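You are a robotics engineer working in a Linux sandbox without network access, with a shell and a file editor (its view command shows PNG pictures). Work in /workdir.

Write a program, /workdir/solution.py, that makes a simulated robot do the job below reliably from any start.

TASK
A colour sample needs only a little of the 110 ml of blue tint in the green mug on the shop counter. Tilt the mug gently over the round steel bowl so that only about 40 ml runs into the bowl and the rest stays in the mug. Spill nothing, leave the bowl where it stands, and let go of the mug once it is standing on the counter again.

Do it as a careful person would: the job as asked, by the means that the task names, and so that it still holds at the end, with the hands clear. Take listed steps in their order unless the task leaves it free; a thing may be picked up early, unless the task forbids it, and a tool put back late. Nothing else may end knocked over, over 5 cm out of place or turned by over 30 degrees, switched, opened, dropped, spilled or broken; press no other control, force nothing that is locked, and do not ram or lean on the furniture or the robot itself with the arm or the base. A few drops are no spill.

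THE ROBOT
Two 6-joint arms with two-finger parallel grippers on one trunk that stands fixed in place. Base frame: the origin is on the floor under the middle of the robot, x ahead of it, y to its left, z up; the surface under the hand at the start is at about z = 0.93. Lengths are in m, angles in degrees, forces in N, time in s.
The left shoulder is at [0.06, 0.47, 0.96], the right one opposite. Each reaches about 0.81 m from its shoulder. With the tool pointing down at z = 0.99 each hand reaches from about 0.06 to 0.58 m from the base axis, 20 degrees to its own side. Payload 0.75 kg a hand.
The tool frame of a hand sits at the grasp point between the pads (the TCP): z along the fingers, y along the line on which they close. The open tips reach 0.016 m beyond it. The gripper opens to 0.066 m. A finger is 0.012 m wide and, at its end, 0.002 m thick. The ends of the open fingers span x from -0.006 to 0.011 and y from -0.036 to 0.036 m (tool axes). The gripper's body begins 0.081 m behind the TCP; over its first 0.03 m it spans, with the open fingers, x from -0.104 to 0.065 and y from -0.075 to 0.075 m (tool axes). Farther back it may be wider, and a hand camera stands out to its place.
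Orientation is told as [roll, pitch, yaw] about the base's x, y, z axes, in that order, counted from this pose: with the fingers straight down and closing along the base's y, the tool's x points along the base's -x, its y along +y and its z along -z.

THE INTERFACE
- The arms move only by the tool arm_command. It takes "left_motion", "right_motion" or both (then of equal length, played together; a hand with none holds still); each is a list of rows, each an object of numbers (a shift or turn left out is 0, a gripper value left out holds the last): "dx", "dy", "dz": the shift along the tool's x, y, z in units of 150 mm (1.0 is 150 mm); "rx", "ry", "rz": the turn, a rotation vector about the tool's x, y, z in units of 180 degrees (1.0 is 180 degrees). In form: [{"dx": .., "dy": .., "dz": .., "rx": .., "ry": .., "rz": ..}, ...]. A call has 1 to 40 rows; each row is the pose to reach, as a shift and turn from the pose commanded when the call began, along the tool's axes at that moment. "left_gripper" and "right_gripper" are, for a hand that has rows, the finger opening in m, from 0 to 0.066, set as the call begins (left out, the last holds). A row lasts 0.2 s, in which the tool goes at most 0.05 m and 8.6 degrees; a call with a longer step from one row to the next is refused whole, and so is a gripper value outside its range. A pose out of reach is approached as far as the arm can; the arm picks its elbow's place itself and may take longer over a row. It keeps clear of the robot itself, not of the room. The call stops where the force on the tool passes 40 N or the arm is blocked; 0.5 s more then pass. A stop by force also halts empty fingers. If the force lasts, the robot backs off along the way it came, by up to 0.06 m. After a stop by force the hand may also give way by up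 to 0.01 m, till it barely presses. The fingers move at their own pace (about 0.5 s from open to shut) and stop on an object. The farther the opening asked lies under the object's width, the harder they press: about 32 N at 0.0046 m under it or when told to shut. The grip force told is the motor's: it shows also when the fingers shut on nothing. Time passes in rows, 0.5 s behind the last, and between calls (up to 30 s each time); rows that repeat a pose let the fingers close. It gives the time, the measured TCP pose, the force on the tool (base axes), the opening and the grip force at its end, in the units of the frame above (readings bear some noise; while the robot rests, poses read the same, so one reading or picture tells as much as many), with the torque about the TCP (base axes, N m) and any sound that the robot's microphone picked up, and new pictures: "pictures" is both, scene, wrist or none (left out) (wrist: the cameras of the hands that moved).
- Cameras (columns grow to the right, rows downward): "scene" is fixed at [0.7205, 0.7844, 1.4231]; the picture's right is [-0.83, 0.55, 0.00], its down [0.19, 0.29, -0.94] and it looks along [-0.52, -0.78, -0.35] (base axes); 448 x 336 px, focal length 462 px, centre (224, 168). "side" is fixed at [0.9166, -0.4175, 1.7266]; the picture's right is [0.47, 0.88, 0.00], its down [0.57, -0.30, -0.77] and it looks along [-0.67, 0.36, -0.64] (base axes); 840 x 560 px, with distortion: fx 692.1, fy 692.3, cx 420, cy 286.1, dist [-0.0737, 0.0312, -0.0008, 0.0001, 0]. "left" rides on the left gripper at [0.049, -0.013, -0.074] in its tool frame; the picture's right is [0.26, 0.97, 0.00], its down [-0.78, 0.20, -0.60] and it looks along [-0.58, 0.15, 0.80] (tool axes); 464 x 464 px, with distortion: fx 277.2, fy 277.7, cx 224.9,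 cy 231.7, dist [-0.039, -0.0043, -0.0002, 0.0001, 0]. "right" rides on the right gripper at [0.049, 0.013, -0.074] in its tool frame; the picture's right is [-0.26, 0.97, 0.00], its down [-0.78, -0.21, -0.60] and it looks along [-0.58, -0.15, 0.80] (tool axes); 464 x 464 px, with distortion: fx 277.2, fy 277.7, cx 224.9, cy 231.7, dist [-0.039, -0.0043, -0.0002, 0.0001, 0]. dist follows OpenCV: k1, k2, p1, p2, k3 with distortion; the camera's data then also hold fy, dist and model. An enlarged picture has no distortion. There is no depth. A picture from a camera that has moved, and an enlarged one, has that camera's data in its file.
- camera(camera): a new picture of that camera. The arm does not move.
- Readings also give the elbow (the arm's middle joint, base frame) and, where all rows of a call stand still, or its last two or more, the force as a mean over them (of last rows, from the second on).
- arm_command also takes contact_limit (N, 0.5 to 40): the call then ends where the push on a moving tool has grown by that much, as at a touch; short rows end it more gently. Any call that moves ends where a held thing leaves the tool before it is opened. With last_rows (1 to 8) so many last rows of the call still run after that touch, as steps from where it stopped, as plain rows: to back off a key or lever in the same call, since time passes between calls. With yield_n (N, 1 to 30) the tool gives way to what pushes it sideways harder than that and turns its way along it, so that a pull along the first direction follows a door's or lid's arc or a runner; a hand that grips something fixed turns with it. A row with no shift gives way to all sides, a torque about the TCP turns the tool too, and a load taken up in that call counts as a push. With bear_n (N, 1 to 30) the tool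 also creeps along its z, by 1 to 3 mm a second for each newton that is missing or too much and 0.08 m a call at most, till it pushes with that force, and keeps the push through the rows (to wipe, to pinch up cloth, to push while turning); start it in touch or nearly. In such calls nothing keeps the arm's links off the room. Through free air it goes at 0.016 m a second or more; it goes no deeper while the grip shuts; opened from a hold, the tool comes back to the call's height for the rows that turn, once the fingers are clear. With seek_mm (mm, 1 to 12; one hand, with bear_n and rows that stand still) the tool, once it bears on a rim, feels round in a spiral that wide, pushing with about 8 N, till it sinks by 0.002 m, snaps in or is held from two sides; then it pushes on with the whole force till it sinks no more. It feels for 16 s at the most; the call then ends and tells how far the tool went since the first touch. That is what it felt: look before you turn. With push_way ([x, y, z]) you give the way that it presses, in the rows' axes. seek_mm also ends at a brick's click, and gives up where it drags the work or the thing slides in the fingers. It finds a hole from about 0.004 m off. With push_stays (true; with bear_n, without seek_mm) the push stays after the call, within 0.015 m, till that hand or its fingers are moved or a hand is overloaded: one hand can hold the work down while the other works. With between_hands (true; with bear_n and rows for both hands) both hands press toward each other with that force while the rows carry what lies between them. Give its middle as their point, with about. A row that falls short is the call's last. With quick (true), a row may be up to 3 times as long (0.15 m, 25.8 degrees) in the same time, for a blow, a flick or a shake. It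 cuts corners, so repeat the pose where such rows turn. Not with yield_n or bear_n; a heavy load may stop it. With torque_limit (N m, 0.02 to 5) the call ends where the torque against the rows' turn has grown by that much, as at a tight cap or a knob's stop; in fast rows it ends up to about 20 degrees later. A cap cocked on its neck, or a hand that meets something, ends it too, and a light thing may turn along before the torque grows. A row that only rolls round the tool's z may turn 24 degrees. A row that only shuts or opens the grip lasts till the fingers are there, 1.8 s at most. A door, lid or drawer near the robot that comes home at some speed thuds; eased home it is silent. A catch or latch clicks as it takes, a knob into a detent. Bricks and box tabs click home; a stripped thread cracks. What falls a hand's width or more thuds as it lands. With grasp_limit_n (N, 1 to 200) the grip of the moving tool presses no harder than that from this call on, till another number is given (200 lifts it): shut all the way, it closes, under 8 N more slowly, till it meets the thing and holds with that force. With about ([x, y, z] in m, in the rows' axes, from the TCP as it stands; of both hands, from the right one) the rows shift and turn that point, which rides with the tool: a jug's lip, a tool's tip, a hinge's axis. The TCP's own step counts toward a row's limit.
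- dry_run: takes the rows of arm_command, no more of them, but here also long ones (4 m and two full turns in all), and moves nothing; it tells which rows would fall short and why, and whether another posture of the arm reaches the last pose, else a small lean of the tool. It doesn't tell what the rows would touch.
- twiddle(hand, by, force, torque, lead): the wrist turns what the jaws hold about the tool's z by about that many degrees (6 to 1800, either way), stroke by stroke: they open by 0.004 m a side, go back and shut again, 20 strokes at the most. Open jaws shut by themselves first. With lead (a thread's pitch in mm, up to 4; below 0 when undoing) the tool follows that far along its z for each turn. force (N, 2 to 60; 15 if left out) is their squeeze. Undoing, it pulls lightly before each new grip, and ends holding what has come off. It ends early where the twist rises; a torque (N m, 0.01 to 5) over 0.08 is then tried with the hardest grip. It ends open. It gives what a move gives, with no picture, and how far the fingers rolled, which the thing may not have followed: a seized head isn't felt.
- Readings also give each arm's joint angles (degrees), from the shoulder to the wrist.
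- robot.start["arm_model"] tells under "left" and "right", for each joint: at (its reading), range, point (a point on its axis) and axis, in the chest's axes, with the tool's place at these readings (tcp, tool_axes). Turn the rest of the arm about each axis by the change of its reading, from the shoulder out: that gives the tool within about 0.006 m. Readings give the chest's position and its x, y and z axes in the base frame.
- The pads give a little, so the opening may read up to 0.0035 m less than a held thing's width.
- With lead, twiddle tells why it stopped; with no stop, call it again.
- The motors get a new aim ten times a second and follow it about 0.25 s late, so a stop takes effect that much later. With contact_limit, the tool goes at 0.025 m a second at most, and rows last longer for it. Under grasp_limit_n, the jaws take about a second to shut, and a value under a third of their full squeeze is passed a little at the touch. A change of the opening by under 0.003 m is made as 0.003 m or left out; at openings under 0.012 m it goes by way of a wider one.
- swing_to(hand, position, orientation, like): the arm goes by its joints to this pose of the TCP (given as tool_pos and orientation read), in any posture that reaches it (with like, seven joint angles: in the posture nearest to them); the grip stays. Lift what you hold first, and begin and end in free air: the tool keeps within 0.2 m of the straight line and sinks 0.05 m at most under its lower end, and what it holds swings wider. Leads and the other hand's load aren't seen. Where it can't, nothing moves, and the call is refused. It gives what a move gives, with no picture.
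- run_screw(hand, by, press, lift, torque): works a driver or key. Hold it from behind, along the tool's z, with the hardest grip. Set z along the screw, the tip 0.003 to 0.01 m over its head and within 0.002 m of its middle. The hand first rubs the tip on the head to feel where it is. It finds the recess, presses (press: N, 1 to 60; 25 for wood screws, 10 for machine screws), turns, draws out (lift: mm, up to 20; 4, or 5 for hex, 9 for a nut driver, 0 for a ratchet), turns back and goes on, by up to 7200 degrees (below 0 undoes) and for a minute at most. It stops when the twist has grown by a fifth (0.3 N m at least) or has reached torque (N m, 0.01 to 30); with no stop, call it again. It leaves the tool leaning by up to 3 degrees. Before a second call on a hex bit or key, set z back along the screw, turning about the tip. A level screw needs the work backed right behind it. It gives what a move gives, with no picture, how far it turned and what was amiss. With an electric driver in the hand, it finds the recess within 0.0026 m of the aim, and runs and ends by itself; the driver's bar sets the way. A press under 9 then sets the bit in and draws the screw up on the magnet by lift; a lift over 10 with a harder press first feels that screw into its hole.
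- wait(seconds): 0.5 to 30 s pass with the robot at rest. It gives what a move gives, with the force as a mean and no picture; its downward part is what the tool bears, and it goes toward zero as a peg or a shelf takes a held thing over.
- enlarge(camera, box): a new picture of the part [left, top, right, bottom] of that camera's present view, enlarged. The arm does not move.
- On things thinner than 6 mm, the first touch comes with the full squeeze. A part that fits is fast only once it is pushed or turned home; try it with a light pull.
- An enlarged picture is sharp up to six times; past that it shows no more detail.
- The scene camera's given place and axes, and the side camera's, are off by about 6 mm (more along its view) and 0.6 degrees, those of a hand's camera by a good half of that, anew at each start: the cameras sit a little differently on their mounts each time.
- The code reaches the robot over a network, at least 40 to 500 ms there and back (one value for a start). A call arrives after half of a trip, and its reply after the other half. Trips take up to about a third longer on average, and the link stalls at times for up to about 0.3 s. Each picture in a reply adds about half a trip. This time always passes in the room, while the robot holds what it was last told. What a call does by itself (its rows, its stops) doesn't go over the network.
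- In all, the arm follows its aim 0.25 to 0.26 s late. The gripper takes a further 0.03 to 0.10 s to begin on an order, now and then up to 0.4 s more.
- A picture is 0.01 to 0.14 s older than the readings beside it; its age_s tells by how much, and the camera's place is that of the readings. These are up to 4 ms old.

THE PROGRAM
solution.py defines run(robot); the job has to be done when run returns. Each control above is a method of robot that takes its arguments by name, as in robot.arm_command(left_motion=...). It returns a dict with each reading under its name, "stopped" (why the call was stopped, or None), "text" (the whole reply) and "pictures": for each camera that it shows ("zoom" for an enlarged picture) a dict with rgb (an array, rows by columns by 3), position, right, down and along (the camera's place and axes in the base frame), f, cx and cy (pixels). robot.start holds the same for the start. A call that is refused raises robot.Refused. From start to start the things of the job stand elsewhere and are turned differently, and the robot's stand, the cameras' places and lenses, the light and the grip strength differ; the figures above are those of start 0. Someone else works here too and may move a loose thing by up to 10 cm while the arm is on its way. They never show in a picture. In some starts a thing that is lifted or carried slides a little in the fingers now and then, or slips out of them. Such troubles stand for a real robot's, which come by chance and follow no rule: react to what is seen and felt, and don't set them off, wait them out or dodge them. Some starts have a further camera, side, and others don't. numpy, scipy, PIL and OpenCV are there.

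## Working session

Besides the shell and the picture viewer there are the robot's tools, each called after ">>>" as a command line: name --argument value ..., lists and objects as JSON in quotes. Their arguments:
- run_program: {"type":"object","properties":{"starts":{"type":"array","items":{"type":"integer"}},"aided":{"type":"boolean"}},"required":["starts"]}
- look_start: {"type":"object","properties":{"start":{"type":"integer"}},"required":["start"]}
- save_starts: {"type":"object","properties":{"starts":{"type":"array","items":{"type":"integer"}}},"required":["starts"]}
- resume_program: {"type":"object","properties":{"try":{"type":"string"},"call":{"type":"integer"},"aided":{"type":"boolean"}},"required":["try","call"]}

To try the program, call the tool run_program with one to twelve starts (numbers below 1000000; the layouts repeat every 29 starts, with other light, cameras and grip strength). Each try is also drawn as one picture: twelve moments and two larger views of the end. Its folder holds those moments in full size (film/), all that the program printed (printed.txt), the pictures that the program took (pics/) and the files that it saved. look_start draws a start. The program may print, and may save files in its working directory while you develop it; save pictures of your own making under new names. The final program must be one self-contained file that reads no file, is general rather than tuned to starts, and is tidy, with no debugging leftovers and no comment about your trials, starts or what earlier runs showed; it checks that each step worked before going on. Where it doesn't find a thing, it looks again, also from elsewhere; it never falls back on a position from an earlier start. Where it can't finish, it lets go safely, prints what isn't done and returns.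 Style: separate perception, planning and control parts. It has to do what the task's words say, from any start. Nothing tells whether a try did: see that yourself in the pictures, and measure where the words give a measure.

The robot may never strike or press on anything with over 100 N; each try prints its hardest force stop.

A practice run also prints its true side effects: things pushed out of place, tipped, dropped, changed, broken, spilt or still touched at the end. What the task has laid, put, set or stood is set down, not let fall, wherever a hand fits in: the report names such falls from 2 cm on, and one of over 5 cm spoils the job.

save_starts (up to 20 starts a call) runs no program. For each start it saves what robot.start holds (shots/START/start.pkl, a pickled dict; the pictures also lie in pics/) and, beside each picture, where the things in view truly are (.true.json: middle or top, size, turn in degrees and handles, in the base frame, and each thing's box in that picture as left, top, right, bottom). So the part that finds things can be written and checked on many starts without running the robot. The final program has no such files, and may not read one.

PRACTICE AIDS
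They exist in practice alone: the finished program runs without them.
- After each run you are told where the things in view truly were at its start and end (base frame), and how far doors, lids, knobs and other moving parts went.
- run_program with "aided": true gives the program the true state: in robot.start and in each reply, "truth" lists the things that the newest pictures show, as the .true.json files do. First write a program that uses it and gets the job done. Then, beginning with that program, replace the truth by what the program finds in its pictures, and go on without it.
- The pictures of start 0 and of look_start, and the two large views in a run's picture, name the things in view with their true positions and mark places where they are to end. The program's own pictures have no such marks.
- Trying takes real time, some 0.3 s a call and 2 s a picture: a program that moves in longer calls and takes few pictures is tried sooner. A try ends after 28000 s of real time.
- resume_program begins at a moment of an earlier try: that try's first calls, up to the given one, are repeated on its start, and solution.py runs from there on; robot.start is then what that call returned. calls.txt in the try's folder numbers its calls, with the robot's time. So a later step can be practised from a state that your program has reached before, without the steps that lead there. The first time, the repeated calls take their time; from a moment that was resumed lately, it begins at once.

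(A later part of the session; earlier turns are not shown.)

```bash
cd /workdir; python3 -c "
import pickle,json,glob
for s in range(40):
    d=pickle.load(open(f'shots/{s}/start.pkl','rb'))
    th={}
    for f in glob.glob(f'shots/{s}/pics/*.true.json'):
        j=json.load(open(f))
        for t in (j if isinstance(j,list) else j['things']):
            th[t['name']]=t
    print(s,list(d['pictures']),d['left_tool_pos'],d['right_tool_pos'], d['chest position'])
    for k in th:
        if 'mug' in k or 'bowl' in k: print('   ',{a:b for a,b in th[k].items() if a!='box'})
    print('    ',list(th))
"
```

```text
0 ['scene', 'right', 'left', 'side'] [0.3007, 0.4704, 1.1576] [0.3003, -0.4705, 1.1582] [-0.0001, -0.0001, 0.9599]
    {'name': 'mug', 'centre': [0.403, 0.245, 0.977], 'size': [0.116, 0.078, 0.095], 'yaw': 70.0, 'tilt': 0, 'foot_top_z': [0.93, 1.025], 'handles': [[0.422, 0.295, 0.985]]}
    {'name': 'cleaner bowl', 'centre': [0.437, -0.097, 0.965], 'size': [0.12, 0.117, 0.07], 'yaw': 26.0, 'tilt': 0, 'foot_top_z': [0.93, 1.0]}
     ['mug', 'cleaner bowl', 'button blank', 'ribbon reel', 'wool cone', 'coat button', 'blank dish', 'leather disc', 'button dish']
1 ['scene', 'right', 'left', 'side'] [0.3041, 0.1837, 1.207] [0.3005, -0.4697, 1.1585] [-0.0, 0.0001, 0.9599]
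    {'name': 'mug', 'centre': [0.407, 0.217, 0.977], 'size': [0.116, 0.078, 0.095], 'yaw': 71.0, 'tilt': 0, 'foot_top_z': [0.93, 1.025], 'handles': [[0.424, 0.268, 0.985]]}
    {'name': 'cleaner bowl', 'centre': [0.38, -0.138, 0.965], 'size': [0.12, 0.117, 0.07], 'yaw': 128.0, 'tilt': 0, 'foot_top_z': [0.93, 1.0]}
     ['mug', 'cleaner bowl', 'button blank', 'coat button', 'blank dish', 'leather disc', 'wool cone', 'button dish']
2 ['scene', 'right', 'left', 'side'] [0.2897, 0.2037, 1.2068] [0.3007, -0.4704, 1.1578] [-0.0, -0.0001, 0.9597]
    {'name': 'mug', 'centre': [0.377, 0.156, 0.977], 'size': [0.116, 0.078, 0.095], 'yaw': -144.0, 'tilt': 0, 'foot_top_z': [0.93, 1.025], 'handles': [[0.333, 0.125, 0.985]]}
    {'name': 'cleaner bowl', 'centre': [0.415, -0.032, 0.965], 'size': [0.12, 0.117, 0.07], 'yaw': -135.0, 'tilt': 0, 'foot_top_z': [0.93, 1.0]}
     ['mug', 'cleaner bowl', 'button blank', 'coat button', 'blank dish', 'wool cone', 'leather disc', 'button dish', 'leather luggage tag']
3 ['scene', 'right', 'left', 'side'] [0.3004, 0.4704, 1.1582] [0.3005, -0.47, 1.1586] [-0.0, -0.0, 0.9601]
    {'name': 'mug', 'centre': [0.475, 0.125, 0.977], 'size': [0.116, 0.078, 0.095], 'yaw': -31.0, 'tilt': 0, 'foot_top_z': [0.93, 1.025], 'handles': [[0.521, 0.097, 0.985]]}
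    {'name': 'cleaner bowl', 'centre': [0.392, -0.089, 0.965], 'size': [0.12, 0.117, 0.07], 'yaw': -124.0, 'tilt': 0, 'foot_top_z': [0.93, 1.0]}
     ['mug', 'cleaner bowl', 'button blank', 'ribbon reel', 'blank dish', 'coat button', 'leather disc', 'leather luggage tag', 'wool cone']
4 ['scene', 'right', 'left', 'side'] [0.3004, 0.4701, 1.1581] [0.3005, -0.4697, 1.1581] [-0.0001, -0.0001, 0.96]
    {'name': 'mug', 'centre': [0.398, 0.166, 0.977], 'size': [0.116, 0.078, 0.095], 'yaw': -44.0, 'tilt': 0, 'foot_top_z': [0.93, 1.025], 'handles': [[0.437, 0.129, 0.985]]}
    {'name': 'cleaner bowl', 'centre': [0.379, -0.173, 0.965], 'size': [0.12, 0.117, 0.07], 'yaw': 120.0, 'tilt': 0, 'foot_top_z': [0.93, 1.0]}
     ['mug', 'cleaner bowl', 'button blank', 'ribbon reel', 'wool cone', 'coat button', 'blank dish', 'leather disc', 'button dish']
5 ['scene', 'right', 'left', 'side'] [0.2773, 0.3129, 1.2084] [0.3006, -0.4703, 1.1581] [-0.0, 0.0001, 0.96]
    {'name': 'mug', 'centre': [0.404, 0.392, 0.977], 'size': [0.116, 0.078, 0.095], 'yaw': -30.0, 'tilt': 0, 'foot_top_z': [0.93, 1.025], 'handles': [[0.45, 0.366, 0.985]]}
    {'name': 'cleaner bowl', 'centre': [0.438, 0.036, 0.965], 'size': [0.12, 0.117, 0.07], 'yaw': 100.0, 'tilt': 0, 'foot_top_z': [0.93, 1.0]}
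     ['mug', 'cleaner bowl', 'button blank', 'coat button', 'blank dish', 'wool cone', 'leather disc', 'button dish']
6 ['scene', 'right', 'left', 'side'] [0.2719, 0.2275, 1.208] [0.3004, -0.4699, 1.1586] [0.0001, 0.0, 0.9601]
    {'name': 'mug', 'centre': [0.367, 0.26, 0.977], 'size': [0.116, 0.078, 0.095], 'yaw': -62.0, 'tilt': 0, 'foot_top_z': [0.93, 1.025], 'handles': [[0.392, 0.213, 0.985]]}
    {'name': 'cleaner bowl', 'centre': [0.359, -0.036, 0.965], 'size': [0.12, 0.117, 0.07], 'yaw': 85.0, 'tilt': 0, 'foot_top_z': [0.93, 1.0]}
     ['mug', 'cleaner bowl', 'coat button', 'button blank', 'blank dish', 'wool cone', 'button dish', 'leather disc']
7 ['scene', 'right', 'left', 'side'] [0.3001, 0.4697, 1.1583] [0.3005, -0.4701, 1.1584] [0.0001, 0.0001, 0.96]
    {'name': 'mug', 'centre': [0.512, 0.189, 0.977], 'size': [0.116, 0.078, 0.095], 'yaw': 84.0, 'tilt': 0, 'foot_top_z': [0.93, 1.025], 'handles': [[0.517, 0.242, 0.985]]}
    {'name': 'cleaner bowl', 'centre': [0.436, -0.102, 0.965], 'size': [0.12, 0.117, 0.07], 'yaw': -34.0, 'tilt': 0, 'foot_top_z': [0.93, 1.0]}
     ['mug', 'cleaner bowl', 'coat button', 'ribbon reel', 'button blank']
8 ['scene', 'right', 'left', 'side'] [0.3001, 0.4704, 1.1574] [0.3007, -0.4699, 1.1582] [0.0001, -0.0001, 0.96]
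    {'name': 'mug', 'centre': [0.384, 0.174, 0.977], 'size': [0.116, 0.078, 0.095], 'yaw': -103.0, 'tilt': 0, 'foot_top_z': [0.93, 1.025], 'handles': [[0.372, 0.121, 0.985]]}
    {'name': 'cleaner bowl', 'centre': [0.314, -0.211, 0.965], 'size': [0.12, 0.117, 0.07], 'yaw': -93.0, 'tilt': 0, 'foot_top_z': [0.93, 1.0]}
     ['mug', 'cleaner bowl', 'button blank', 'ribbon reel', 'blank dish', 'leather disc', 'coat button', 'leather luggage tag', 'wool cone', 'button dish']
9 ['scene', 'right', 'left', 'side'] [0.3024, 0.186, 1.2075] [0.3003, -0.47, 1.1584] [-0.0001, 0.0001, 0.9601]
    {'name': 'mug', 'centre': [0.446, 0.249, 0.977], 'size': [0.116, 0.078, 0.095], 'yaw': -105.0, 'tilt': 0, 'foot_top_z': [0.93, 1.025], 'handles': [[0.433, 0.197, 0.985]]}
    {'name': 'cleaner bowl', 'centre': [0.448, -0.031, 0.965], 'size': [0.12, 0.117, 0.07], 'yaw': 152.0, 'tilt': 0, 'foot_top_z': [0.93, 1.0]}
     ['mug', 'cleaner bowl', 'button blank', 'wool cone', 'blank dish', 'leather disc', 'coat button', 'leather luggage tag', 'button dish']
10 ['scene', 'right', 'left', 'side'] [0.265, 0.2355, 1.2081] [0.3006, -0.4703, 1.1586] [0.0, -0.0002, 0.96]
    {'name': 'mug', 'centre': [0.345, 0.227, 0.977], 'size': [0.116, 0.078, 0.095], 'yaw': -64.0, 'tilt': 0, 'foot_top_z': [0.93, 1.025], 'handles': [[0.368, 0.179, 0.985]]}
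    {'name': 'cleaner bowl', 'centre': [0.323, -0.046, 0.965], 'size': [0.12, 0.117, 0.07], 'yaw': 42.0, 'tilt': 0, 'foot_top_z': [0.93, 1.0]}
     ['mug', 'cleaner bowl', 'wool cone', 'button blank', 'ribbon reel', 'coat button', 'blank dish', 'leather disc', 'button dish']
11 ['scene', 'right', 'left', 'side'] [0.25, 0.148, 1.2076] [0.3005, -0.4699, 1.1581] [0.0, 0.0, 0.9599]
    {'name': 'mug', 'centre': [0.506, 0.168, 0.977], 'size': [0.116, 0.078, 0.095], 'yaw': -34.0, 'tilt': 0, 'foot_top_z': [0.93, 1.025], 'handles': [[0.55, 0.138, 0.985]]}
    {'name': 'cleaner bowl', 'centre': [0.363, -0.093, 0.965], 'size': [0.12, 0.117, 0.07], 'yaw': 122.0, 'tilt': 0, 'foot_top_z': [0.93, 1.0]}
     ['mug', 'cleaner bowl', 'button blank', 'coat button', 'blank dish', 'leather disc', 'button dish']
12 ['scene', 'right', 'left', 'side'] [0.2802, 0.2177, 1.2081] [0.3005, -0.4702, 1.158] [0.0, 0.0, 0.9598]
    {'name': 'mug', 'centre': [0.43, 0.236, 0.977], 'size': [0.116, 0.078, 0.095], 'yaw': -77.0, 'tilt': 0, 'foot_top_z': [0.93, 1.025], 'handles': [[0.442, 0.183, 0.985]]}
    {'name': 'cleaner bowl', 'centre': [0.405, -0.096, 0.965], 'size': [0.12, 0.117, 0.07], 'yaw': 153.0, 'tilt': 0, 'foot_top_z': [0.93, 1.0]}
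     ['mug', 'cleaner bowl', 'coat button', 'button dish', 'coin', 'coin dish', 'wool cone', 'brass eyelet']
13 ['scene', 'right', 'left', 'side'] [0.3004, 0.4695, 1.1582] [0.3003, -0.4699, 1.1587] [0.0001, -0.0, 0.9599]
    {'name': 'mug', 'centre': [0.375, 0.067, 0.977], 'size': [0.116, 0.078, 0.095], 'yaw': -169.0, 'tilt': 0, 'foot_top_z': [0.93, 1.025], 'handles': [[0.323, 0.057, 0.985]]}
    {'name': 'cleaner bowl', 'centre': [0.307, -0.056, 0.965], 'size': [0.12, 0.117, 0.07], 'yaw': 89.0, 'tilt': 0, 'foot_top_z': [0.93, 1.0]}
     ['mug', 'cleaner bowl', 'ribbon reel', 'button blank', 'coat button', 'blank dish', 'leather disc', 'wool cone', 'button dish']
14 ['scene', 'right', 'left', 'side'] [0.2487, 0.336, 1.2087] [0.3006, -0.4695, 1.1583] [0.0, 0.0001, 0.96]
    {'name': 'mug', 'centre': [0.348, 0.364, 0.977], 'size': [0.116, 0.078, 0.095], 'yaw': 175.0, 'tilt': 0, 'foot_top_z': [0.93, 1.025], 'handles': [[0.295, 0.368, 0.985]]}
    {'name': 'cleaner bowl', 'centre': [0.346, 0.02, 0.965], 'size': [0.12, 0.117, 0.07], 'yaw': 121.0, 'tilt': 0, 'foot_top_z': [0.93, 1.0]}
     ['mug', 'cleaner bowl', 'button blank', 'coat button', 'blank dish', 'leather disc', 'wool cone', 'button dish']
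15 ['scene', 'right', 'left', 'side'] [0.2733, 0.225, 1.2077] [0.3004, -0.4697, 1.1588] [-0.0002, 0.0001, 0.96]
    {'name': 'mug', 'centre': [0.437, 0.279, 0.977], 'size': [0.116, 0.078, 0.095], 'yaw': 69.0, 'tilt': 0, 'foot_top_z': [0.93, 1.025], 'handles': [[0.457, 0.329, 0.985]]}
    {'name': 'cleaner bowl', 'centre': [0.408, -0.03, 0.965], 'size': [0.12, 0.117, 0.07], 'yaw': 104.0, 'tilt': 0, 'foot_top_z': [0.93, 1.0]}
     ['mug', 'cleaner bowl', 'button blank', 'coat button', 'blank dish', 'wool cone', 'leather disc', 'button dish']
16 ['scene', 'right', 'left', 'side'] [0.3005, 0.4706, 1.1585] [0.2866, -0.2086, 1.2069] [0.0001, 0.0001, 0.96]
    {'name': 'mug', 'centre': [0.332, 0.042, 0.977], 'size': [0.116, 0.078, 0.095], 'yaw': -42.0, 'tilt': 0, 'foot_top_z': [0.93, 1.025], 'handles': [[0.372, 0.006, 0.985]]}
    {'name': 'cleaner bowl', 'centre': [0.302, -0.202, 0.965], 'size': [0.12, 0.117, 0.07], 'yaw': 171.0, 'tilt': 0, 'foot_top_z': [0.93, 1.0]}
     ['mug', 'cleaner bowl', 'ribbon reel', 'wool cone', 'leather luggage tag', 'brass eyelet', 'eyelet dish', 'button blank']
17 ['scene', 'right', 'left', 'side'] [0.3005, 0.4698, 1.1587] [0.3005, -0.4702, 1.1583] [0.0, -0.0001, 0.96]
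    {'name': 'mug', 'centre': [0.338, 0.181, 0.977], 'size': [0.116, 0.078, 0.095], 'yaw': -105.0, 'tilt': 0, 'foot_top_z': [0.93, 1.025], 'handles': [[0.324, 0.129, 0.985]]}
    {'name': 'cleaner bowl', 'centre': [0.316, -0.095, 0.965], 'size': [0.12, 0.117, 0.07], 'yaw': 159.0, 'tilt': 0, 'foot_top_z': [0.93, 1.0]}
     ['mug', 'cleaner bowl', 'ribbon reel', 'wool cone', 'coat button', 'button blank', 'button dish', 'blank dish']
18 ['scene', 'right', 'left', 'side'] [0.3002, 0.4704, 1.1578] [0.3004, -0.47, 1.1586] [0.0001, 0.0001, 0.96]
    {'name': 'mug', 'centre': [0.476, 0.119, 0.977], 'size': [0.116, 0.078, 0.095], 'yaw': -167.0, 'tilt': 0, 'foot_top_z': [0.93, 1.025], 'handles': [[0.423, 0.107, 0.985]]}
    {'name': 'cleaner bowl', 'centre': [0.368, -0.093, 0.965], 'size': [0.12, 0.117, 0.07], 'yaw': -90.0, 'tilt': 0, 'foot_top_z': [0.93, 1.0]}
     ['mug', 'cleaner bowl', 'coat button', 'ribbon reel', 'button dish', 'wool cone', 'button blank', 'coin']
19 ['scene', 'right', 'left', 'side'] [0.2529, 0.1431, 1.2062] [0.301, -0.4702, 1.1583] [-0.0001, 0.0, 0.9599]
    {'name': 'mug', 'centre': [0.467, 0.193, 0.977], 'size': [0.116, 0.078, 0.095], 'yaw': 51.0, 'tilt': 0, 'foot_top_z': [0.93, 1.025], 'handles': [[0.501, 0.235, 0.985]]}
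    {'name': 'cleaner bowl', 'centre': [0.474, -0.048, 0.965], 'size': [0.12, 0.117, 0.07], 'yaw': 119.0, 'tilt': 0, 'foot_top_z': [0.93, 1.0]}
     ['mug', 'cleaner bowl', 'button blank', 'blank dish', 'coat button', 'leather disc', 'leather luggage tag', 'wool cone']
20 ['scene', 'right', 'left', 'side'] [0.3004, 0.4701, 1.1585] [0.3005, -0.47, 1.1584] [-0.0, 0.0, 0.96]
    {'name': 'mug', 'centre': [0.365, 0.187, 0.977], 'size': [0.116, 0.078, 0.095], 'yaw': 66.0, 'tilt': 0, 'foot_top_z': [0.93, 1.025], 'handles': [[0.387, 0.236, 0.985]]}
    {'name': 'cleaner bowl', 'centre': [0.447, -0.209, 0.965], 'size': [0.12, 0.117, 0.07], 'yaw': 54.0, 'tilt': 0, 'foot_top_z': [0.93, 1.0]}
     ['mug', 'cleaner bowl', 'ribbon reel', 'wool cone', 'coat button', 'button blank', 'blank dish', 'button dish', 'leather disc']
21 ['scene', 'right', 'left', 'side'] [0.3007, 0.4706, 1.1585] [0.3006, -0.4698, 1.158] [0.0, 0.0001, 0.96]
    {'name': 'mug', 'centre': [0.495, 0.131, 0.977], 'size': [0.116, 0.078, 0.095], 'yaw': -172.0, 'tilt': 0, 'foot_top_z': [0.93, 1.025], 'handles': [[0.442, 0.124, 0.985]]}
    {'name': 'cleaner bowl', 'centre': [0.464, -0.108, 0.965], 'size': [0.12, 0.117, 0.07], 'yaw': 130.0, 'tilt': 0, 'foot_top_z': [0.93, 1.0]}
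     ['mug', 'cleaner bowl', 'ribbon reel', 'wool cone', 'coat button', 'button blank']
22 ['scene', 'right', 'left', 'side'] [0.3002, 0.4701, 1.158] [0.3006, -0.4699, 1.1581] [0.0001, -0.0, 0.96]
    {'name': 'mug', 'centre': [0.375, 0.155, 0.977], 'size': [0.116, 0.078, 0.095], 'yaw': -46.0, 'tilt': 0, 'foot_top_z': [0.93, 1.025], 'handles': [[0.412, 0.116, 0.985]]}
    {'name': 'cleaner bowl', 'centre': [0.323, -0.097, 0.965], 'size': [0.12, 0.117, 0.07], 'yaw': -27.0, 'tilt': 0, 'foot_top_z': [0.93, 1.0]}
     ['mug', 'cleaner bowl', 'button blank', 'ribbon reel', 'blank dish', 'leather disc', 'coat button', 'leather luggage tag', 'wool cone', 'button dish']
23 ['scene', 'right', 'left', 'side'] [0.3001, 0.4705, 1.1584] [0.3007, -0.4705, 1.1585] [-0.0, -0.0001, 0.9601]
    {'name': 'mug', 'centre': [0.479, 0.159, 0.977], 'size': [0.116, 0.078, 0.095], 'yaw': 47.0, 'tilt': 0, 'foot_top_z': [0.93, 1.025], 'handles': [[0.516, 0.198, 0.985]]}
    {'name': 'cleaner bowl', 'centre': [0.442, -0.108, 0.965], 'size': [0.12, 0.117, 0.07], 'yaw': -47.0, 'tilt': 0, 'foot_top_z': [0.93, 1.0]}
     ['mug', 'cleaner bowl', 'button blank', 'coat button', 'blank dish', 'leather disc', 'ribbon reel', 'button dish']
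24 ['scene', 'right', 'left', 'side'] [0.2737, 0.225, 1.208] [0.3004, -0.4705, 1.1584] [0.0001, -0.0002, 0.9601]
    {'name': 'mug', 'centre': [0.448, 0.275, 0.977], 'size': [0.116, 0.078, 0.095], 'yaw': 92.0, 'tilt': 0, 'foot_top_z': [0.93, 1.025], 'handles': [[0.446, 0.328, 0.985]]}
    {'name': 'cleaner bowl', 'centre': [0.418, 0.001, 0.965], 'size': [0.12, 0.117, 0.07], 'yaw': -31.0, 'tilt': 0, 'foot_top_z': [0.93, 1.0]}
     ['mug', 'cleaner bowl', 'coat button', 'button blank', 'button dish', 'blank dish', 'leather disc', 'wool cone']
25 ['scene', 'right', 'left', 'side'] [0.2768, 0.2215, 1.2076] [0.3004, -0.4704, 1.1584] [0.0, -0.0001, 0.9599]
    {'name': 'mug', 'centre': [0.429, 0.324, 0.977], 'size': [0.116, 0.078, 0.095], 'yaw': 81.0, 'tilt': 0, 'foot_top_z': [0.93, 1.025], 'handles': [[0.437, 0.377, 0.985]]}
    {'name': 'cleaner bowl', 'centre': [0.338, -0.136, 0.965], 'size': [0.12, 0.117, 0.07], 'yaw': 162.0, 'tilt': 0, 'foot_top_z': [0.93, 1.0]}
     ['mug', 'cleaner bowl', 'button blank', 'coat button', 'blank dish', 'wool cone', 'leather disc', 'button dish']
26 ['scene', 'right', 'left', 'side'] [0.2959, 0.1958, 1.2071] [0.3004, -0.4705, 1.1583] [0.0002, 0.0, 0.9599]
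    {'name': 'mug', 'centre': [0.439, 0.321, 0.977], 'size': [0.116, 0.078, 0.095], 'yaw': -74.0, 'tilt': 0, 'foot_top_z': [0.93, 1.025], 'handles': [[0.453, 0.269, 0.985]]}
    {'name': 'cleaner bowl', 'centre': [0.435, -0.165, 0.965], 'size': [0.12, 0.117, 0.07], 'yaw': 33.0, 'tilt': 0, 'foot_top_z': [0.93, 1.0]}
     ['mug', 'cleaner bowl', 'button blank', 'coat button', 'wool cone', 'blank dish', 'leather disc', 'button dish']
27 ['scene', 'right', 'left', 'side'] [0.3006, 0.4706, 1.1578] [0.3003, -0.4696, 1.1582] [-0.0, -0.0, 0.9601]
    {'name': 'mug', 'centre': [0.511, 0.129, 0.977], 'size': [0.116, 0.078, 0.095], 'yaw': 50.0, 'tilt': 0, 'foot_top_z': [0.93, 1.025], 'handles': [[0.545, 0.169, 0.985]]}
    {'name': 'cleaner bowl', 'centre': [0.403, -0.138, 0.965], 'size': [0.12, 0.117, 0.07], 'yaw': -62.0, 'tilt': 0, 'foot_top_z': [0.93, 1.0]}
     ['mug', 'cleaner bowl', 'button blank', 'blank dish', 'coat button', 'leather disc', 'ribbon reel', 'leather luggage tag']
28 ['scene', 'right', 'left', 'side'] [0.2484, 0.1495, 1.2076] [0.3008, -0.4701, 1.1588] [0.0004, 0.0001, 0.9601]
    {'name': 'mug', 'centre': [0.5, 0.175, 0.977], 'size': [0.116, 0.078, 0.095], 'yaw': 59.0, 'tilt': 0, 'foot_top_z': [0.93, 1.025], 'handles': [[0.528, 0.221, 0.985]]}
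    {'name': 'cleaner bowl', 'centre': [0.438, -0.012, 0.965], 'size': [0.12, 0.117, 0.07], 'yaw': 148.0, 'tilt': 0, 'foot_top_z': [0.93, 1.0]}
     ['mug', 'cleaner bowl', 'coat button', 'button dish', 'button blank', 'coin', 'coin dish', 'wool cone']
29 ['scene', 'right', 'left', 'side'] [0.2532, 0.142, 1.2058] [0.3004, -0.4707, 1.1582] [-0.0, -0.0002, 0.9598]
    {'name': 'mug', 'centre': [0.403, 0.245, 0.977], 'size': [0.116, 0.078, 0.095], 'yaw': 70.0, 'tilt': 0, 'foot_top_z': [0.93, 1.025], 'handles': [[0.422, 0.295, 0.985]]}
    {'name': 'cleaner bowl', 'centre': [0.437, -0.097, 0.965], 'size': [0.12, 0.117, 0.07], 'yaw': 26.0, 'tilt': 0, 'foot_top_z': [0.93, 1.0]}
     ['mug', 'cleaner bowl', 'button blank', 'coat button', 'blank dish', 'leather disc', 'wool cone', 'button dish', 'leather luggage tag']
30 ['scene', 'right', 'left', 'side'] [0.3, 0.4697, 1.1581] [0.3005, -0.4698, 1.1584] [0.0001, 0.0001, 0.96]
    {'name': 'mug', 'centre': [0.407, 0.217, 0.977], 'size': [0.116, 0.078, 0.095], 'yaw': 71.0, 'tilt': 0, 'foot_top_z': [0.93, 1.025], 'handles': [[0.424, 0.268, 0.985]]}
    {'name': 'cleaner bowl', 'centre': [0.38, -0.138, 0.965], 'size': [0.12, 0.117, 0.07], 'yaw': 128.0, 'tilt': 0, 'foot_top_z': [0.93, 1.0]}
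     ['mug', 'cleaner bowl', 'button blank', 'coat button', 'blank dish', 'leather disc', 'ribbon reel', 'button dish']
31 ['scene', 'right', 'left', 'side'] [0.2838, 0.2123, 1.2071] [0.3007, -0.4704, 1.158] [-0.0001, -0.0, 0.9601]
    {'name': 'mug', 'centre': [0.377, 0.156, 0.977], 'size': [0.116, 0.078, 0.095], 'yaw': -144.0, 'tilt': 0, 'foot_top_z': [0.93, 1.025], 'handles': [[0.333, 0.125, 0.985]]}
    {'name': 'cleaner bowl', 'centre': [0.415, -0.032, 0.965], 'size': [0.12, 0.117, 0.07], 'yaw': -135.0, 'tilt': 0, 'foot_top_z': [0.93, 1.0]}
     ['mug', 'cleaner bowl', 'button blank', 'coat button', 'blank dish', 'wool cone', 'leather disc', 'button dish', 'leather luggage tag']
32 ['scene', 'right', 'left', 'side'] [0.3003, 0.4701, 1.158] [0.3005, -0.4701, 1.1584] [-0.0001, 0.0, 0.96]
    {'name': 'mug', 'centre': [0.475, 0.125, 0.977], 'size': [0.116, 0.078, 0.095], 'yaw': -31.0, 'tilt': 0, 'foot_top_z': [0.93, 1.025], 'handles': [[0.521, 0.097, 0.985]]}
    {'name': 'cleaner bowl', 'centre': [0.392, -0.089, 0.965], 'size': [0.12, 0.117, 0.07], 'yaw': -124.0, 'tilt': 0, 'foot_top_z': [0.93, 1.0]}
     ['mug', 'cleaner bowl', 'button blank', 'ribbon reel', 'blank dish', 'coat button', 'leather disc', 'leather luggage tag', 'wool cone']
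33 ['scene', 'right', 'left', 'side'] [0.3005, 0.4702, 1.1578] [0.3005, -0.4697, 1.1578] [-0.0001, -0.0, 0.9602]
    {'name': 'mug', 'centre': [0.398, 0.166, 0.977], 'size': [0.116, 0.078, 0.095], 'yaw': -44.0, 'tilt': 0, 'foot_top_z': [0.93, 1.025], 'handles': [[0.437, 0.129, 0.985]]}
    {'name': 'cleaner bowl', 'centre': [0.379, -0.173, 0.965], 'size': [0.12, 0.117, 0.07], 'yaw': 120.0, 'tilt': 0, 'foot_top_z': [0.93, 1.0]}
     ['mug', 'cleaner bowl', 'button blank', 'ribbon reel', 'wool cone', 'coat button', 'blank dish', 'leather disc', 'button dish']
34 ['scene', 'right', 'left', 'side'] [0.237, 0.3444, 1.2085] [0.3006, -0.4704, 1.1584] [0.0001, -0.0001, 0.9602]
    {'name': 'mug', 'centre': [0.404, 0.392, 0.977], 'size': [0.116, 0.078, 0.095], 'yaw': -30.0, 'tilt': 0, 'foot_top_z': [0.93, 1.025], 'handles': [[0.45, 0.366, 0.985]]}
    {'name': 'cleaner bowl', 'centre': [0.438, 0.036, 0.965], 'size': [0.12, 0.117, 0.07], 'yaw': 100.0, 'tilt': 0, 'foot_top_z': [0.93, 1.0]}
     ['mug', 'cleaner bowl', 'button blank', 'coat button', 'blank dish', 'leather disc', 'button dish', 'wool cone']
35 ['scene', 'right', 'left', 'side'] [0.2833, 0.2136, 1.2076] [0.3004, -0.4701, 1.1585] [0.0, -0.0001, 0.9599]
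    {'name': 'mug', 'centre': [0.367, 0.26, 0.977], 'size': [0.116, 0.078, 0.095], 'yaw': -62.0, 'tilt': 0, 'foot_top_z': [0.93, 1.025], 'handles': [[0.392, 0.213, 0.985]]}
    {'name': 'cleaner bowl', 'centre': [0.359, -0.036, 0.965], 'size': [0.12, 0.117, 0.07], 'yaw': 85.0, 'tilt': 0, 'foot_top_z': [0.93, 1.0]}
     ['mug', 'cleaner bowl', 'coat button', 'button blank', 'wool cone', 'blank dish', 'button dish', 'leather disc']
36 ['scene', 'right', 'left', 'side'] [0.3001, 0.4698, 1.1583] [0.3006, -0.4702, 1.1581] [-0.0, -0.0001, 0.9598]
    {'name': 'mug', 'centre': [0.512, 0.189, 0.977], 'size': [0.116, 0.078, 0.095], 'yaw': 84.0, 'tilt': 0, 'foot_top_z': [0.93, 1.025], 'handles': [[0.517, 0.242, 0.985]]}
    {'name': 'cleaner bowl', 'centre': [0.436, -0.102, 0.965], 'size': [0.12, 0.117, 0.07], 'yaw': -34.0, 'tilt': 0, 'foot_top_z': [0.93, 1.0]}
     ['mug', 'cleaner bowl', 'coat button', 'ribbon reel', 'button blank']
37 ['scene', 'right', 'left', 'side'] [0.3002, 0.4705, 1.1577] [0.3006, -0.4698, 1.1581] [-0.0001, -0.0, 0.96]
    {'name': 'mug', 'centre': [0.384, 0.174, 0.977], 'size': [0.116, 0.078, 0.095], 'yaw': -103.0, 'tilt': 0, 'foot_top_z': [0.93, 1.025], 'handles': [[0.372, 0.121, 0.985]]}
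    {'name': 'cleaner bowl', 'centre': [0.314, -0.211, 0.965], 'size': [0.12, 0.117, 0.07], 'yaw': -93.0, 'tilt': 0, 'foot_top_z': [0.93, 1.0]}
     ['mug', 'cleaner bowl', 'button blank', 'ribbon reel', 'blank dish', 'leather disc', 'coat button', 'leather luggage tag', 'wool cone', 'button dish']
38 ['scene', 'right', 'left', 'side'] [0.2882, 0.2077, 1.2076] [0.3002, -0.4701, 1.1584] [-0.0001, -0.0002, 0.9599]
    {'name': 'mug', 'centre': [0.446, 0.249, 0.977], 'size': [0.116, 0.078, 0.095], 'yaw': -105.0, 'tilt': 0, 'foot_top_z': [0.93, 1.025], 'handles': [[0.433, 0.197, 0.985]]}
    {'name': 'cleaner bowl', 'centre': [0.448, -0.031, 0.965], 'size': [0.12, 0.117, 0.07], 'yaw': 152.0, 'tilt': 0, 'foot_top_z': [0.93, 1.0]}
     ['mug', 'cleaner bowl', 'button blank', 'blank dish', 'wool cone', 'leather disc', 'coat button', 'leather luggage tag', 'button dish']
39 ['scene', 'right', 'left', 'side'] [0.2978, 0.2936, 1.2082] [0.3007, -0.4702, 1.1586] [0.0002, 0.0001, 0.9599]
    {'name': 'mug', 'centre': [0.345, 0.227, 0.977], 'size': [0.116, 0.078, 0.095], 'yaw': -64.0, 'tilt': 0, 'foot_top_z': [0.93, 1.025], 'handles': [[0.368, 0.179, 0.985]]}
    {'name': 'cleaner bowl', 'centre': [0.323, -0.046, 0.965], 'size': [0.12, 0.117, 0.07], 'yaw': 42.0, 'tilt': 0, 'foot_top_z': [0.93, 1.0]}
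     ['mug', 'cleaner bowl', 'wool cone', 'ribbon reel', 'button blank', 'coat button', 'blank dish', 'leather disc', 'button dish']
```

```bash
cd /workdir; mkdir -p dev; cat > dev/mont.py <<'E'
import sys,cv2,numpy as np
def mont(files,cols,out,scale=1.0,labels=None):
    ims=[cv2.imread(f) if isinstance(f,str) else f for f in files]
    h=max(i.shape[0] for i in ims); w=max(i.shape[1] for i in ims)
    rows=(len(ims)+cols-1)//cols
    M=np.zeros((rows*h,cols*w,3),np.uint8)
    for k,i in enumerate(ims):
        i=i.copy()
        t=labels[k] if labels else (files[k][-28:] if isinstance(files[k],str) else str(k))
        cv2.putText(i,t,(3,14),0,0.5,(0,0,0),3);cv2.putText(i,t,(3,14),0,0.5,(0,255,255),1)
        M[k//cols*h:k//cols*h+i.shape[0],k%cols*w:k%cols*w+i.shape[1]]=i
    if scale!=1: M=cv2.resize(M,None,fx=scale,fy=scale,interpolation=cv2.INTER_AREA if scale<1 else cv2.INTER_CUBIC)
    cv2.imwrite(out,M)
if __name__=='__main__':
    mont(sys.argv[4:],int(sys.argv[2]),sys.argv[1],float(sys.argv[3]))
E
python3 dev/mont.py dev/m1.png 4 1 shots/{1,2,3,4,5,6,7,8,9,10,11,12}/pics/000_scene.png
python3 dev/mont.py dev/m2.png 3 0.75 shots/{1,2,3,4,5,6,7,8,9}/pics/000_side.png
python3 dev/mont.py dev/m3.png 4 1 shots/{1,2,5,6,9,10,11,12}/pics/000_left.png
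python3 -c "
import pickle
for s in range(40):
    d=pickle.load(open(f'shots/{s}/start.pkl','rb'))
    p=d['pictures']
    print(s,d['left_orientation'],d['left_joint angles'],p['scene']['position'],p['scene']['f'],p['scene']['rgb'].shape,p['side']['position'],p['side']['f'],p['left']['f'],p['left']['rgb'].shape)
"
```

```text
0 [-0.1, 0.5, 0.0] [-0.2, -19.2, 0.0, 90.8, 0.1, 108.9, -0.2] [0.7205 0.7844 1.4231] 461.6 (336, 448, 3) [ 0.9166 -0.4175  1.7266] 692.1 277.2 (464, 464, 3)
1 [0.5, 0.3, 0.1] [49.6, 14.2, 0.0, 41.2, 0.0, 125.3, 49.6] [0.8595 0.887  1.6361] 461.6 (336, 448, 3) [ 0.6149 -0.6908  1.7155] 703.4 277.2 (464, 464, 3)
2 [0.4, 0.5, -0.2] [49.1, 7.5, 0.0, 51.0, 0.2, 122.2, 49.0] [0.8692 0.4387 1.4397] 441.7 (336, 448, 3) [ 0.8776 -0.1259  1.7783] 703.4 277.2 (464, 464, 3)
3 [-0.1, 0.4, -0.1] [-0.1, -19.3, 0.0, 90.8, 0.1, 108.9, -0.2] [ 0.9143 -0.6185  1.514 ] 434.8 (336, 448, 3) [0.9123 0.7663 1.9851] 703.4 277.2 (464, 464, 3)
4 [0.1, 0.5, -0.2] [0.1, -19.2, 0.0, 90.8, -0.1, 108.9, -0.2] [0.7232 0.7197 1.5282] 461.6 (336, 448, 3) [-0.1964  0.6248  1.6068] 703.4 277.2 (464, 464, 3)
5 [0.2, 0.4, -0.1] [35.8, -10.1, 0.0, 71.8, 0.2, 118.8, 35.7] [0.6951 0.7929 1.5081] 383.9 (336, 448, 3) [ 0.7945 -0.6858  1.6263] 703.4 277.2 (464, 464, 3)
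6 [0.4, 0.3, 0.0] [48.8, 0.6, 0.0, 59.7, 0.0, 120.2, 48.8] [-0.4427  0.4194  1.3666] 461.6 (336, 448, 3) [ 0.7559 -0.6725  1.6128] 703.4 277.2 (464, 464, 3)
7 [0.1, 0.3, 0.1] [0.1, -19.3, 0.0, 90.8, -0.1, 108.9, 0.2] [0.7868 0.798  1.3676] 461.6 (336, 448, 3) [ 1.2961 -0.508   1.8662] 703.4 277.2 (464, 464, 3)
8 [0.1, 0.5, 0.0] [0.0, -19.3, 0.0, 91.0, -0.1, 108.9, -0.1] [0.7358 0.6941 1.5086] 461.6 (336, 448, 3) [ 0.9912 -0.1766  1.6701] 580.9 277.2 (464, 464, 3)
9 [0.4, 0.3, 0.0] [49.6, 13.4, 0.0, 42.3, -0.1, 124.9, 49.5] [ 1.5482 -0.0673  1.4963] 461.6 (336, 448, 3) [0.9601 0.349  1.6464] 651.5 277.2 (464, 464, 3)
10 [0.3, 0.4, -0.1] [48.8, -1.6, 0.0, 62.4, 0.1, 119.7, 48.8] [ 0.808  -0.6623  1.509 ] 461.6 (336, 448, 3) [ 0.8022 -0.0375  1.8361] 701.5 277.2 (464, 464, 3)
11 [0.4, 0.3, -0.1] [59.4, 13.5, 0.0, 42.0, 0.0, 125.0, 59.3] [0.6909 0.6755 1.3396] 416.4 (336, 448, 3) [ 1.1175 -0.7212  1.9114] 703.4 277.2 (464, 464, 3)
12 [0.4, 0.2, 0.0] [48.9, 3.5, 0.0, 56.1, -0.1, 120.9, 48.9] [0.6204 0.7331 1.2993] 432.0 (336, 448, 3) [ 0.8411 -0.2924  1.8399] 697.1 277.2 (464, 464, 3)
13 [0.0, 0.5, 0.0] [0.1, -19.2, 0.0, 90.8, 0.0, 108.9, 0.1] [ 0.9638 -0.5178  1.4103] 387.4 (336, 448, 3) [ 0.8441 -0.1005  1.8493] 581.5 277.2 (464, 464, 3)
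14 [0.1, 0.2, -0.1] [35.3, -17.0, 0.0, 78.3, 0.1, 119.0, 35.2] [0.2818 1.1437 1.6443] 461.6 (336, 448, 3) [ 0.8872 -0.5061  1.6614] 703.4 277.2 (464, 464, 3)
15 [0.3, 0.4, -0.1] [48.9, 1.3, 0.0, 59.0, 0.1, 120.2, 48.8] [ 1.2014 -0.0515  1.403 ] 376.6 (336, 448, 3) [ 0.7695 -0.6609  1.6745] 703.4 277.2 (464, 464, 3)
16 [0.1, 0.3, -0.1] [0.0, -19.3, 0.0, 90.7, -0.1, 108.9, -0.1] [0.7495 0.7347 1.3638] 461.6 (336, 448, 3) [0.8469 0.7426 1.9555] 703.4 277.2 (464, 464, 3)
17 [0.1, 0.2, 0.0] [0.1, -19.4, 0.0, 90.8, -0.1, 108.8, 0.1] [0.848  0.6369 1.4086] 439.4 (336, 448, 3) [0.9251 0.0959 1.7536] 574.9 277.2 (464, 464, 3)
18 [-0.1, 0.4, -0.1] [-0.1, -19.2, 0.0, 90.8, 0.1, 108.9, -0.3] [ 0.8575 -0.6868  1.4517] 448.4 (336, 448, 3) [0.8367 0.2631 1.8696] 651.6 277.2 (464, 464, 3)
19 [0.5, 0.3, 0.0] [59.5, 15.1, 0.0, 40.0, 0.1, 125.5, 59.4] [ 0.8275 -0.7824  1.4398] 461.6 (336, 448, 3) [0.9019 0.254  1.7449] 630.3 277.2 (464, 464, 3)
20 [-0.1, 0.3, -0.1] [-0.1, -19.3, 0.0, 90.8, 0.1, 108.8, -0.3] [0.9145 0.6593 1.3739] 448.1 (336, 448, 3) [ 0.5883 -0.5747  1.8168] 647.9 277.2 (464, 464, 3)
21 [0.0, 0.2, 0.0] [-0.2, -19.3, 0.0, 90.7, 0.0, 108.8, -0.2] [ 1.087  -0.9927  1.5354] 461.6 (336, 448, 3) [ 0.847  -0.2688  1.91  ] 674.9 277.2 (464, 464, 3)
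22 [-0.1, 0.4, -0.1] [-0.1, -19.3, 0.0, 90.9, 0.1, 108.9, -0.2] [0.8222 0.6747 1.4088] 461.6 (336, 448, 3) [ 0.9081 -0.0229  1.8032] 579.0 277.2 (464, 464, 3)
23 [0.0, 0.3, -0.1] [-0.1, -19.4, 0.0, 90.9, 0.0, 108.9, -0.3] [1.043  0.5731 1.4002] 435.2 (336, 448, 3) [ 0.8051 -0.3256  1.8976] 701.0 277.2 (464, 464, 3)
24 [0.4, 0.4, -0.1] [48.9, 1.3, 0.0, 58.9, 0.0, 120.4, 48.8] [1.0293 0.9159 1.4785] 461.6 (336, 448, 3) [ 0.3142 -0.74    1.746 ] 703.4 277.2 (464, 464, 3)
25 [0.4, 0.3, 0.0] [48.9, 2.4, 0.0, 57.6, 0.0, 120.6, 48.8] [0.7966 0.7109 1.3587] 417.8 (336, 448, 3) [0.5074 0.5375 1.8531] 485.1 277.2 (464, 464, 3)
26 [0.5, 0.4, -0.1] [49.3, 10.1, 0.0, 47.2, 0.0, 123.4, 49.2] [0.8931 0.6254 1.4723] 407.9 (336, 448, 3) [ 0.8573 -0.656   1.607 ] 703.4 277.2 (464, 464, 3)
27 [0.0, 0.4, -0.2] [-0.1, -19.2, 0.0, 90.9, 0.0, 108.8, -0.3] [ 0.8852 -0.663   1.5267] 433.5 (336, 448, 3) [0.8032 0.6135 1.6829] 664.1 277.2 (464, 464, 3)
28 [0.5, 0.3, -0.1] [59.5, 13.0, 0.0, 42.9, 0.1, 124.7, 59.5] [ 0.7708 -0.8033  1.501 ] 461.6 (336, 448, 3) [0.8031 0.4708 1.6405] 582.2 277.2 (464, 464, 3)
29 [0.4, 0.3, -0.1] [59.5, 15.3, 0.0, 39.7, 0.2, 125.5, 59.4] [ 0.7223 -0.7888  1.4927] 461.6 (336, 448, 3) [ 0.0732 -0.7147  1.7   ] 628.1 277.2 (464, 464, 3)
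30 [0.1, 0.4, 0.0] [0.1, -19.3, 0.0, 90.8, -0.1, 108.9, 0.1] [ 0.7391 -0.7473  1.4459] 461.6 (336, 448, 3) [0.7647 0.6452 1.6089] 666.4 277.2 (464, 464, 3)
31 [0.4, 0.5, -0.1] [49.0, 5.0, 0.0, 54.3, 0.2, 121.3, 48.9] [ 0.8069 -0.7426  1.4304] 461.6 (336, 448, 3) [0.7871 0.7423 1.819 ] 703.4 277.2 (464, 464, 3)
32 [-0.1, 0.4, -0.1] [-0.1, -19.3, 0.0, 90.8, 0.1, 108.9, -0.2] [ 0.8023 -0.7028  1.5195] 461.6 (336, 448, 3) [0.8761 0.7174 2.0506] 703.4 277.2 (464, 464, 3)
33 [0.1, 0.5, -0.2] [0.1, -19.2, 0.0, 90.8, -0.1, 108.9, -0.2] [0.8791 0.6573 1.4153] 460.1 (336, 448, 3) [ 0.3134 -0.552   1.8883] 637.1 277.2 (464, 464, 3)
34 [0.1, 0.4, -0.1] [35.2, -19.4, 0.0, 80.4, 0.2, 119.4, 35.1] [ 1.4791 -0.3229  1.6775] 461.6 (336, 448, 3) [0.6248 0.4932 1.9044] 560.5 277.2 (464, 464, 3)
35 [0.4, 0.3, 0.0] [49.0, 4.7, 0.0, 54.6, 0.0, 121.2, 48.9] [1.0979 0.1725 1.407 ] 400.6 (336, 448, 3) [ 0.7621 -0.2427  1.8878] 685.5 277.2 (464, 464, 3)
36 [0.1, 0.3, 0.1] [0.1, -19.3, 0.0, 90.8, -0.1, 108.9, 0.1] [ 0.6724 -0.8162  1.4562] 461.6 (336, 448, 3) [ 0.8699 -0.2316  1.8971] 654.0 277.2 (464, 464, 3)
37 [0.1, 0.5, 0.0] [0.0, -19.2, 0.0, 90.9, -0.1, 108.9, -0.1] [1.025  0.4478 1.3575] 367.6 (336, 448, 3) [-0.2813  0.5634  1.6503] 698.5 277.2 (464, 464, 3)
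38 [0.4, 0.2, 0.0] [49.0, 6.5, 0.0, 52.2, -0.1, 121.9, 49.0] [-0.3309  0.3397  1.4919] 426.6 (336, 448, 3) [ 1.0311 -0.4393  1.6056] 687.1 277.2 (464, 464, 3)
39 [0.2, 0.4, -0.1] [36.5, -4.7, 0.0, 66.0, 0.1, 119.2, 36.4] [1.0429 0.0678 1.4928] 393.8 (336, 448, 3) [ 0.1144 -0.7259  1.7467] 615.1 277.2 (464, 464, 3)
```

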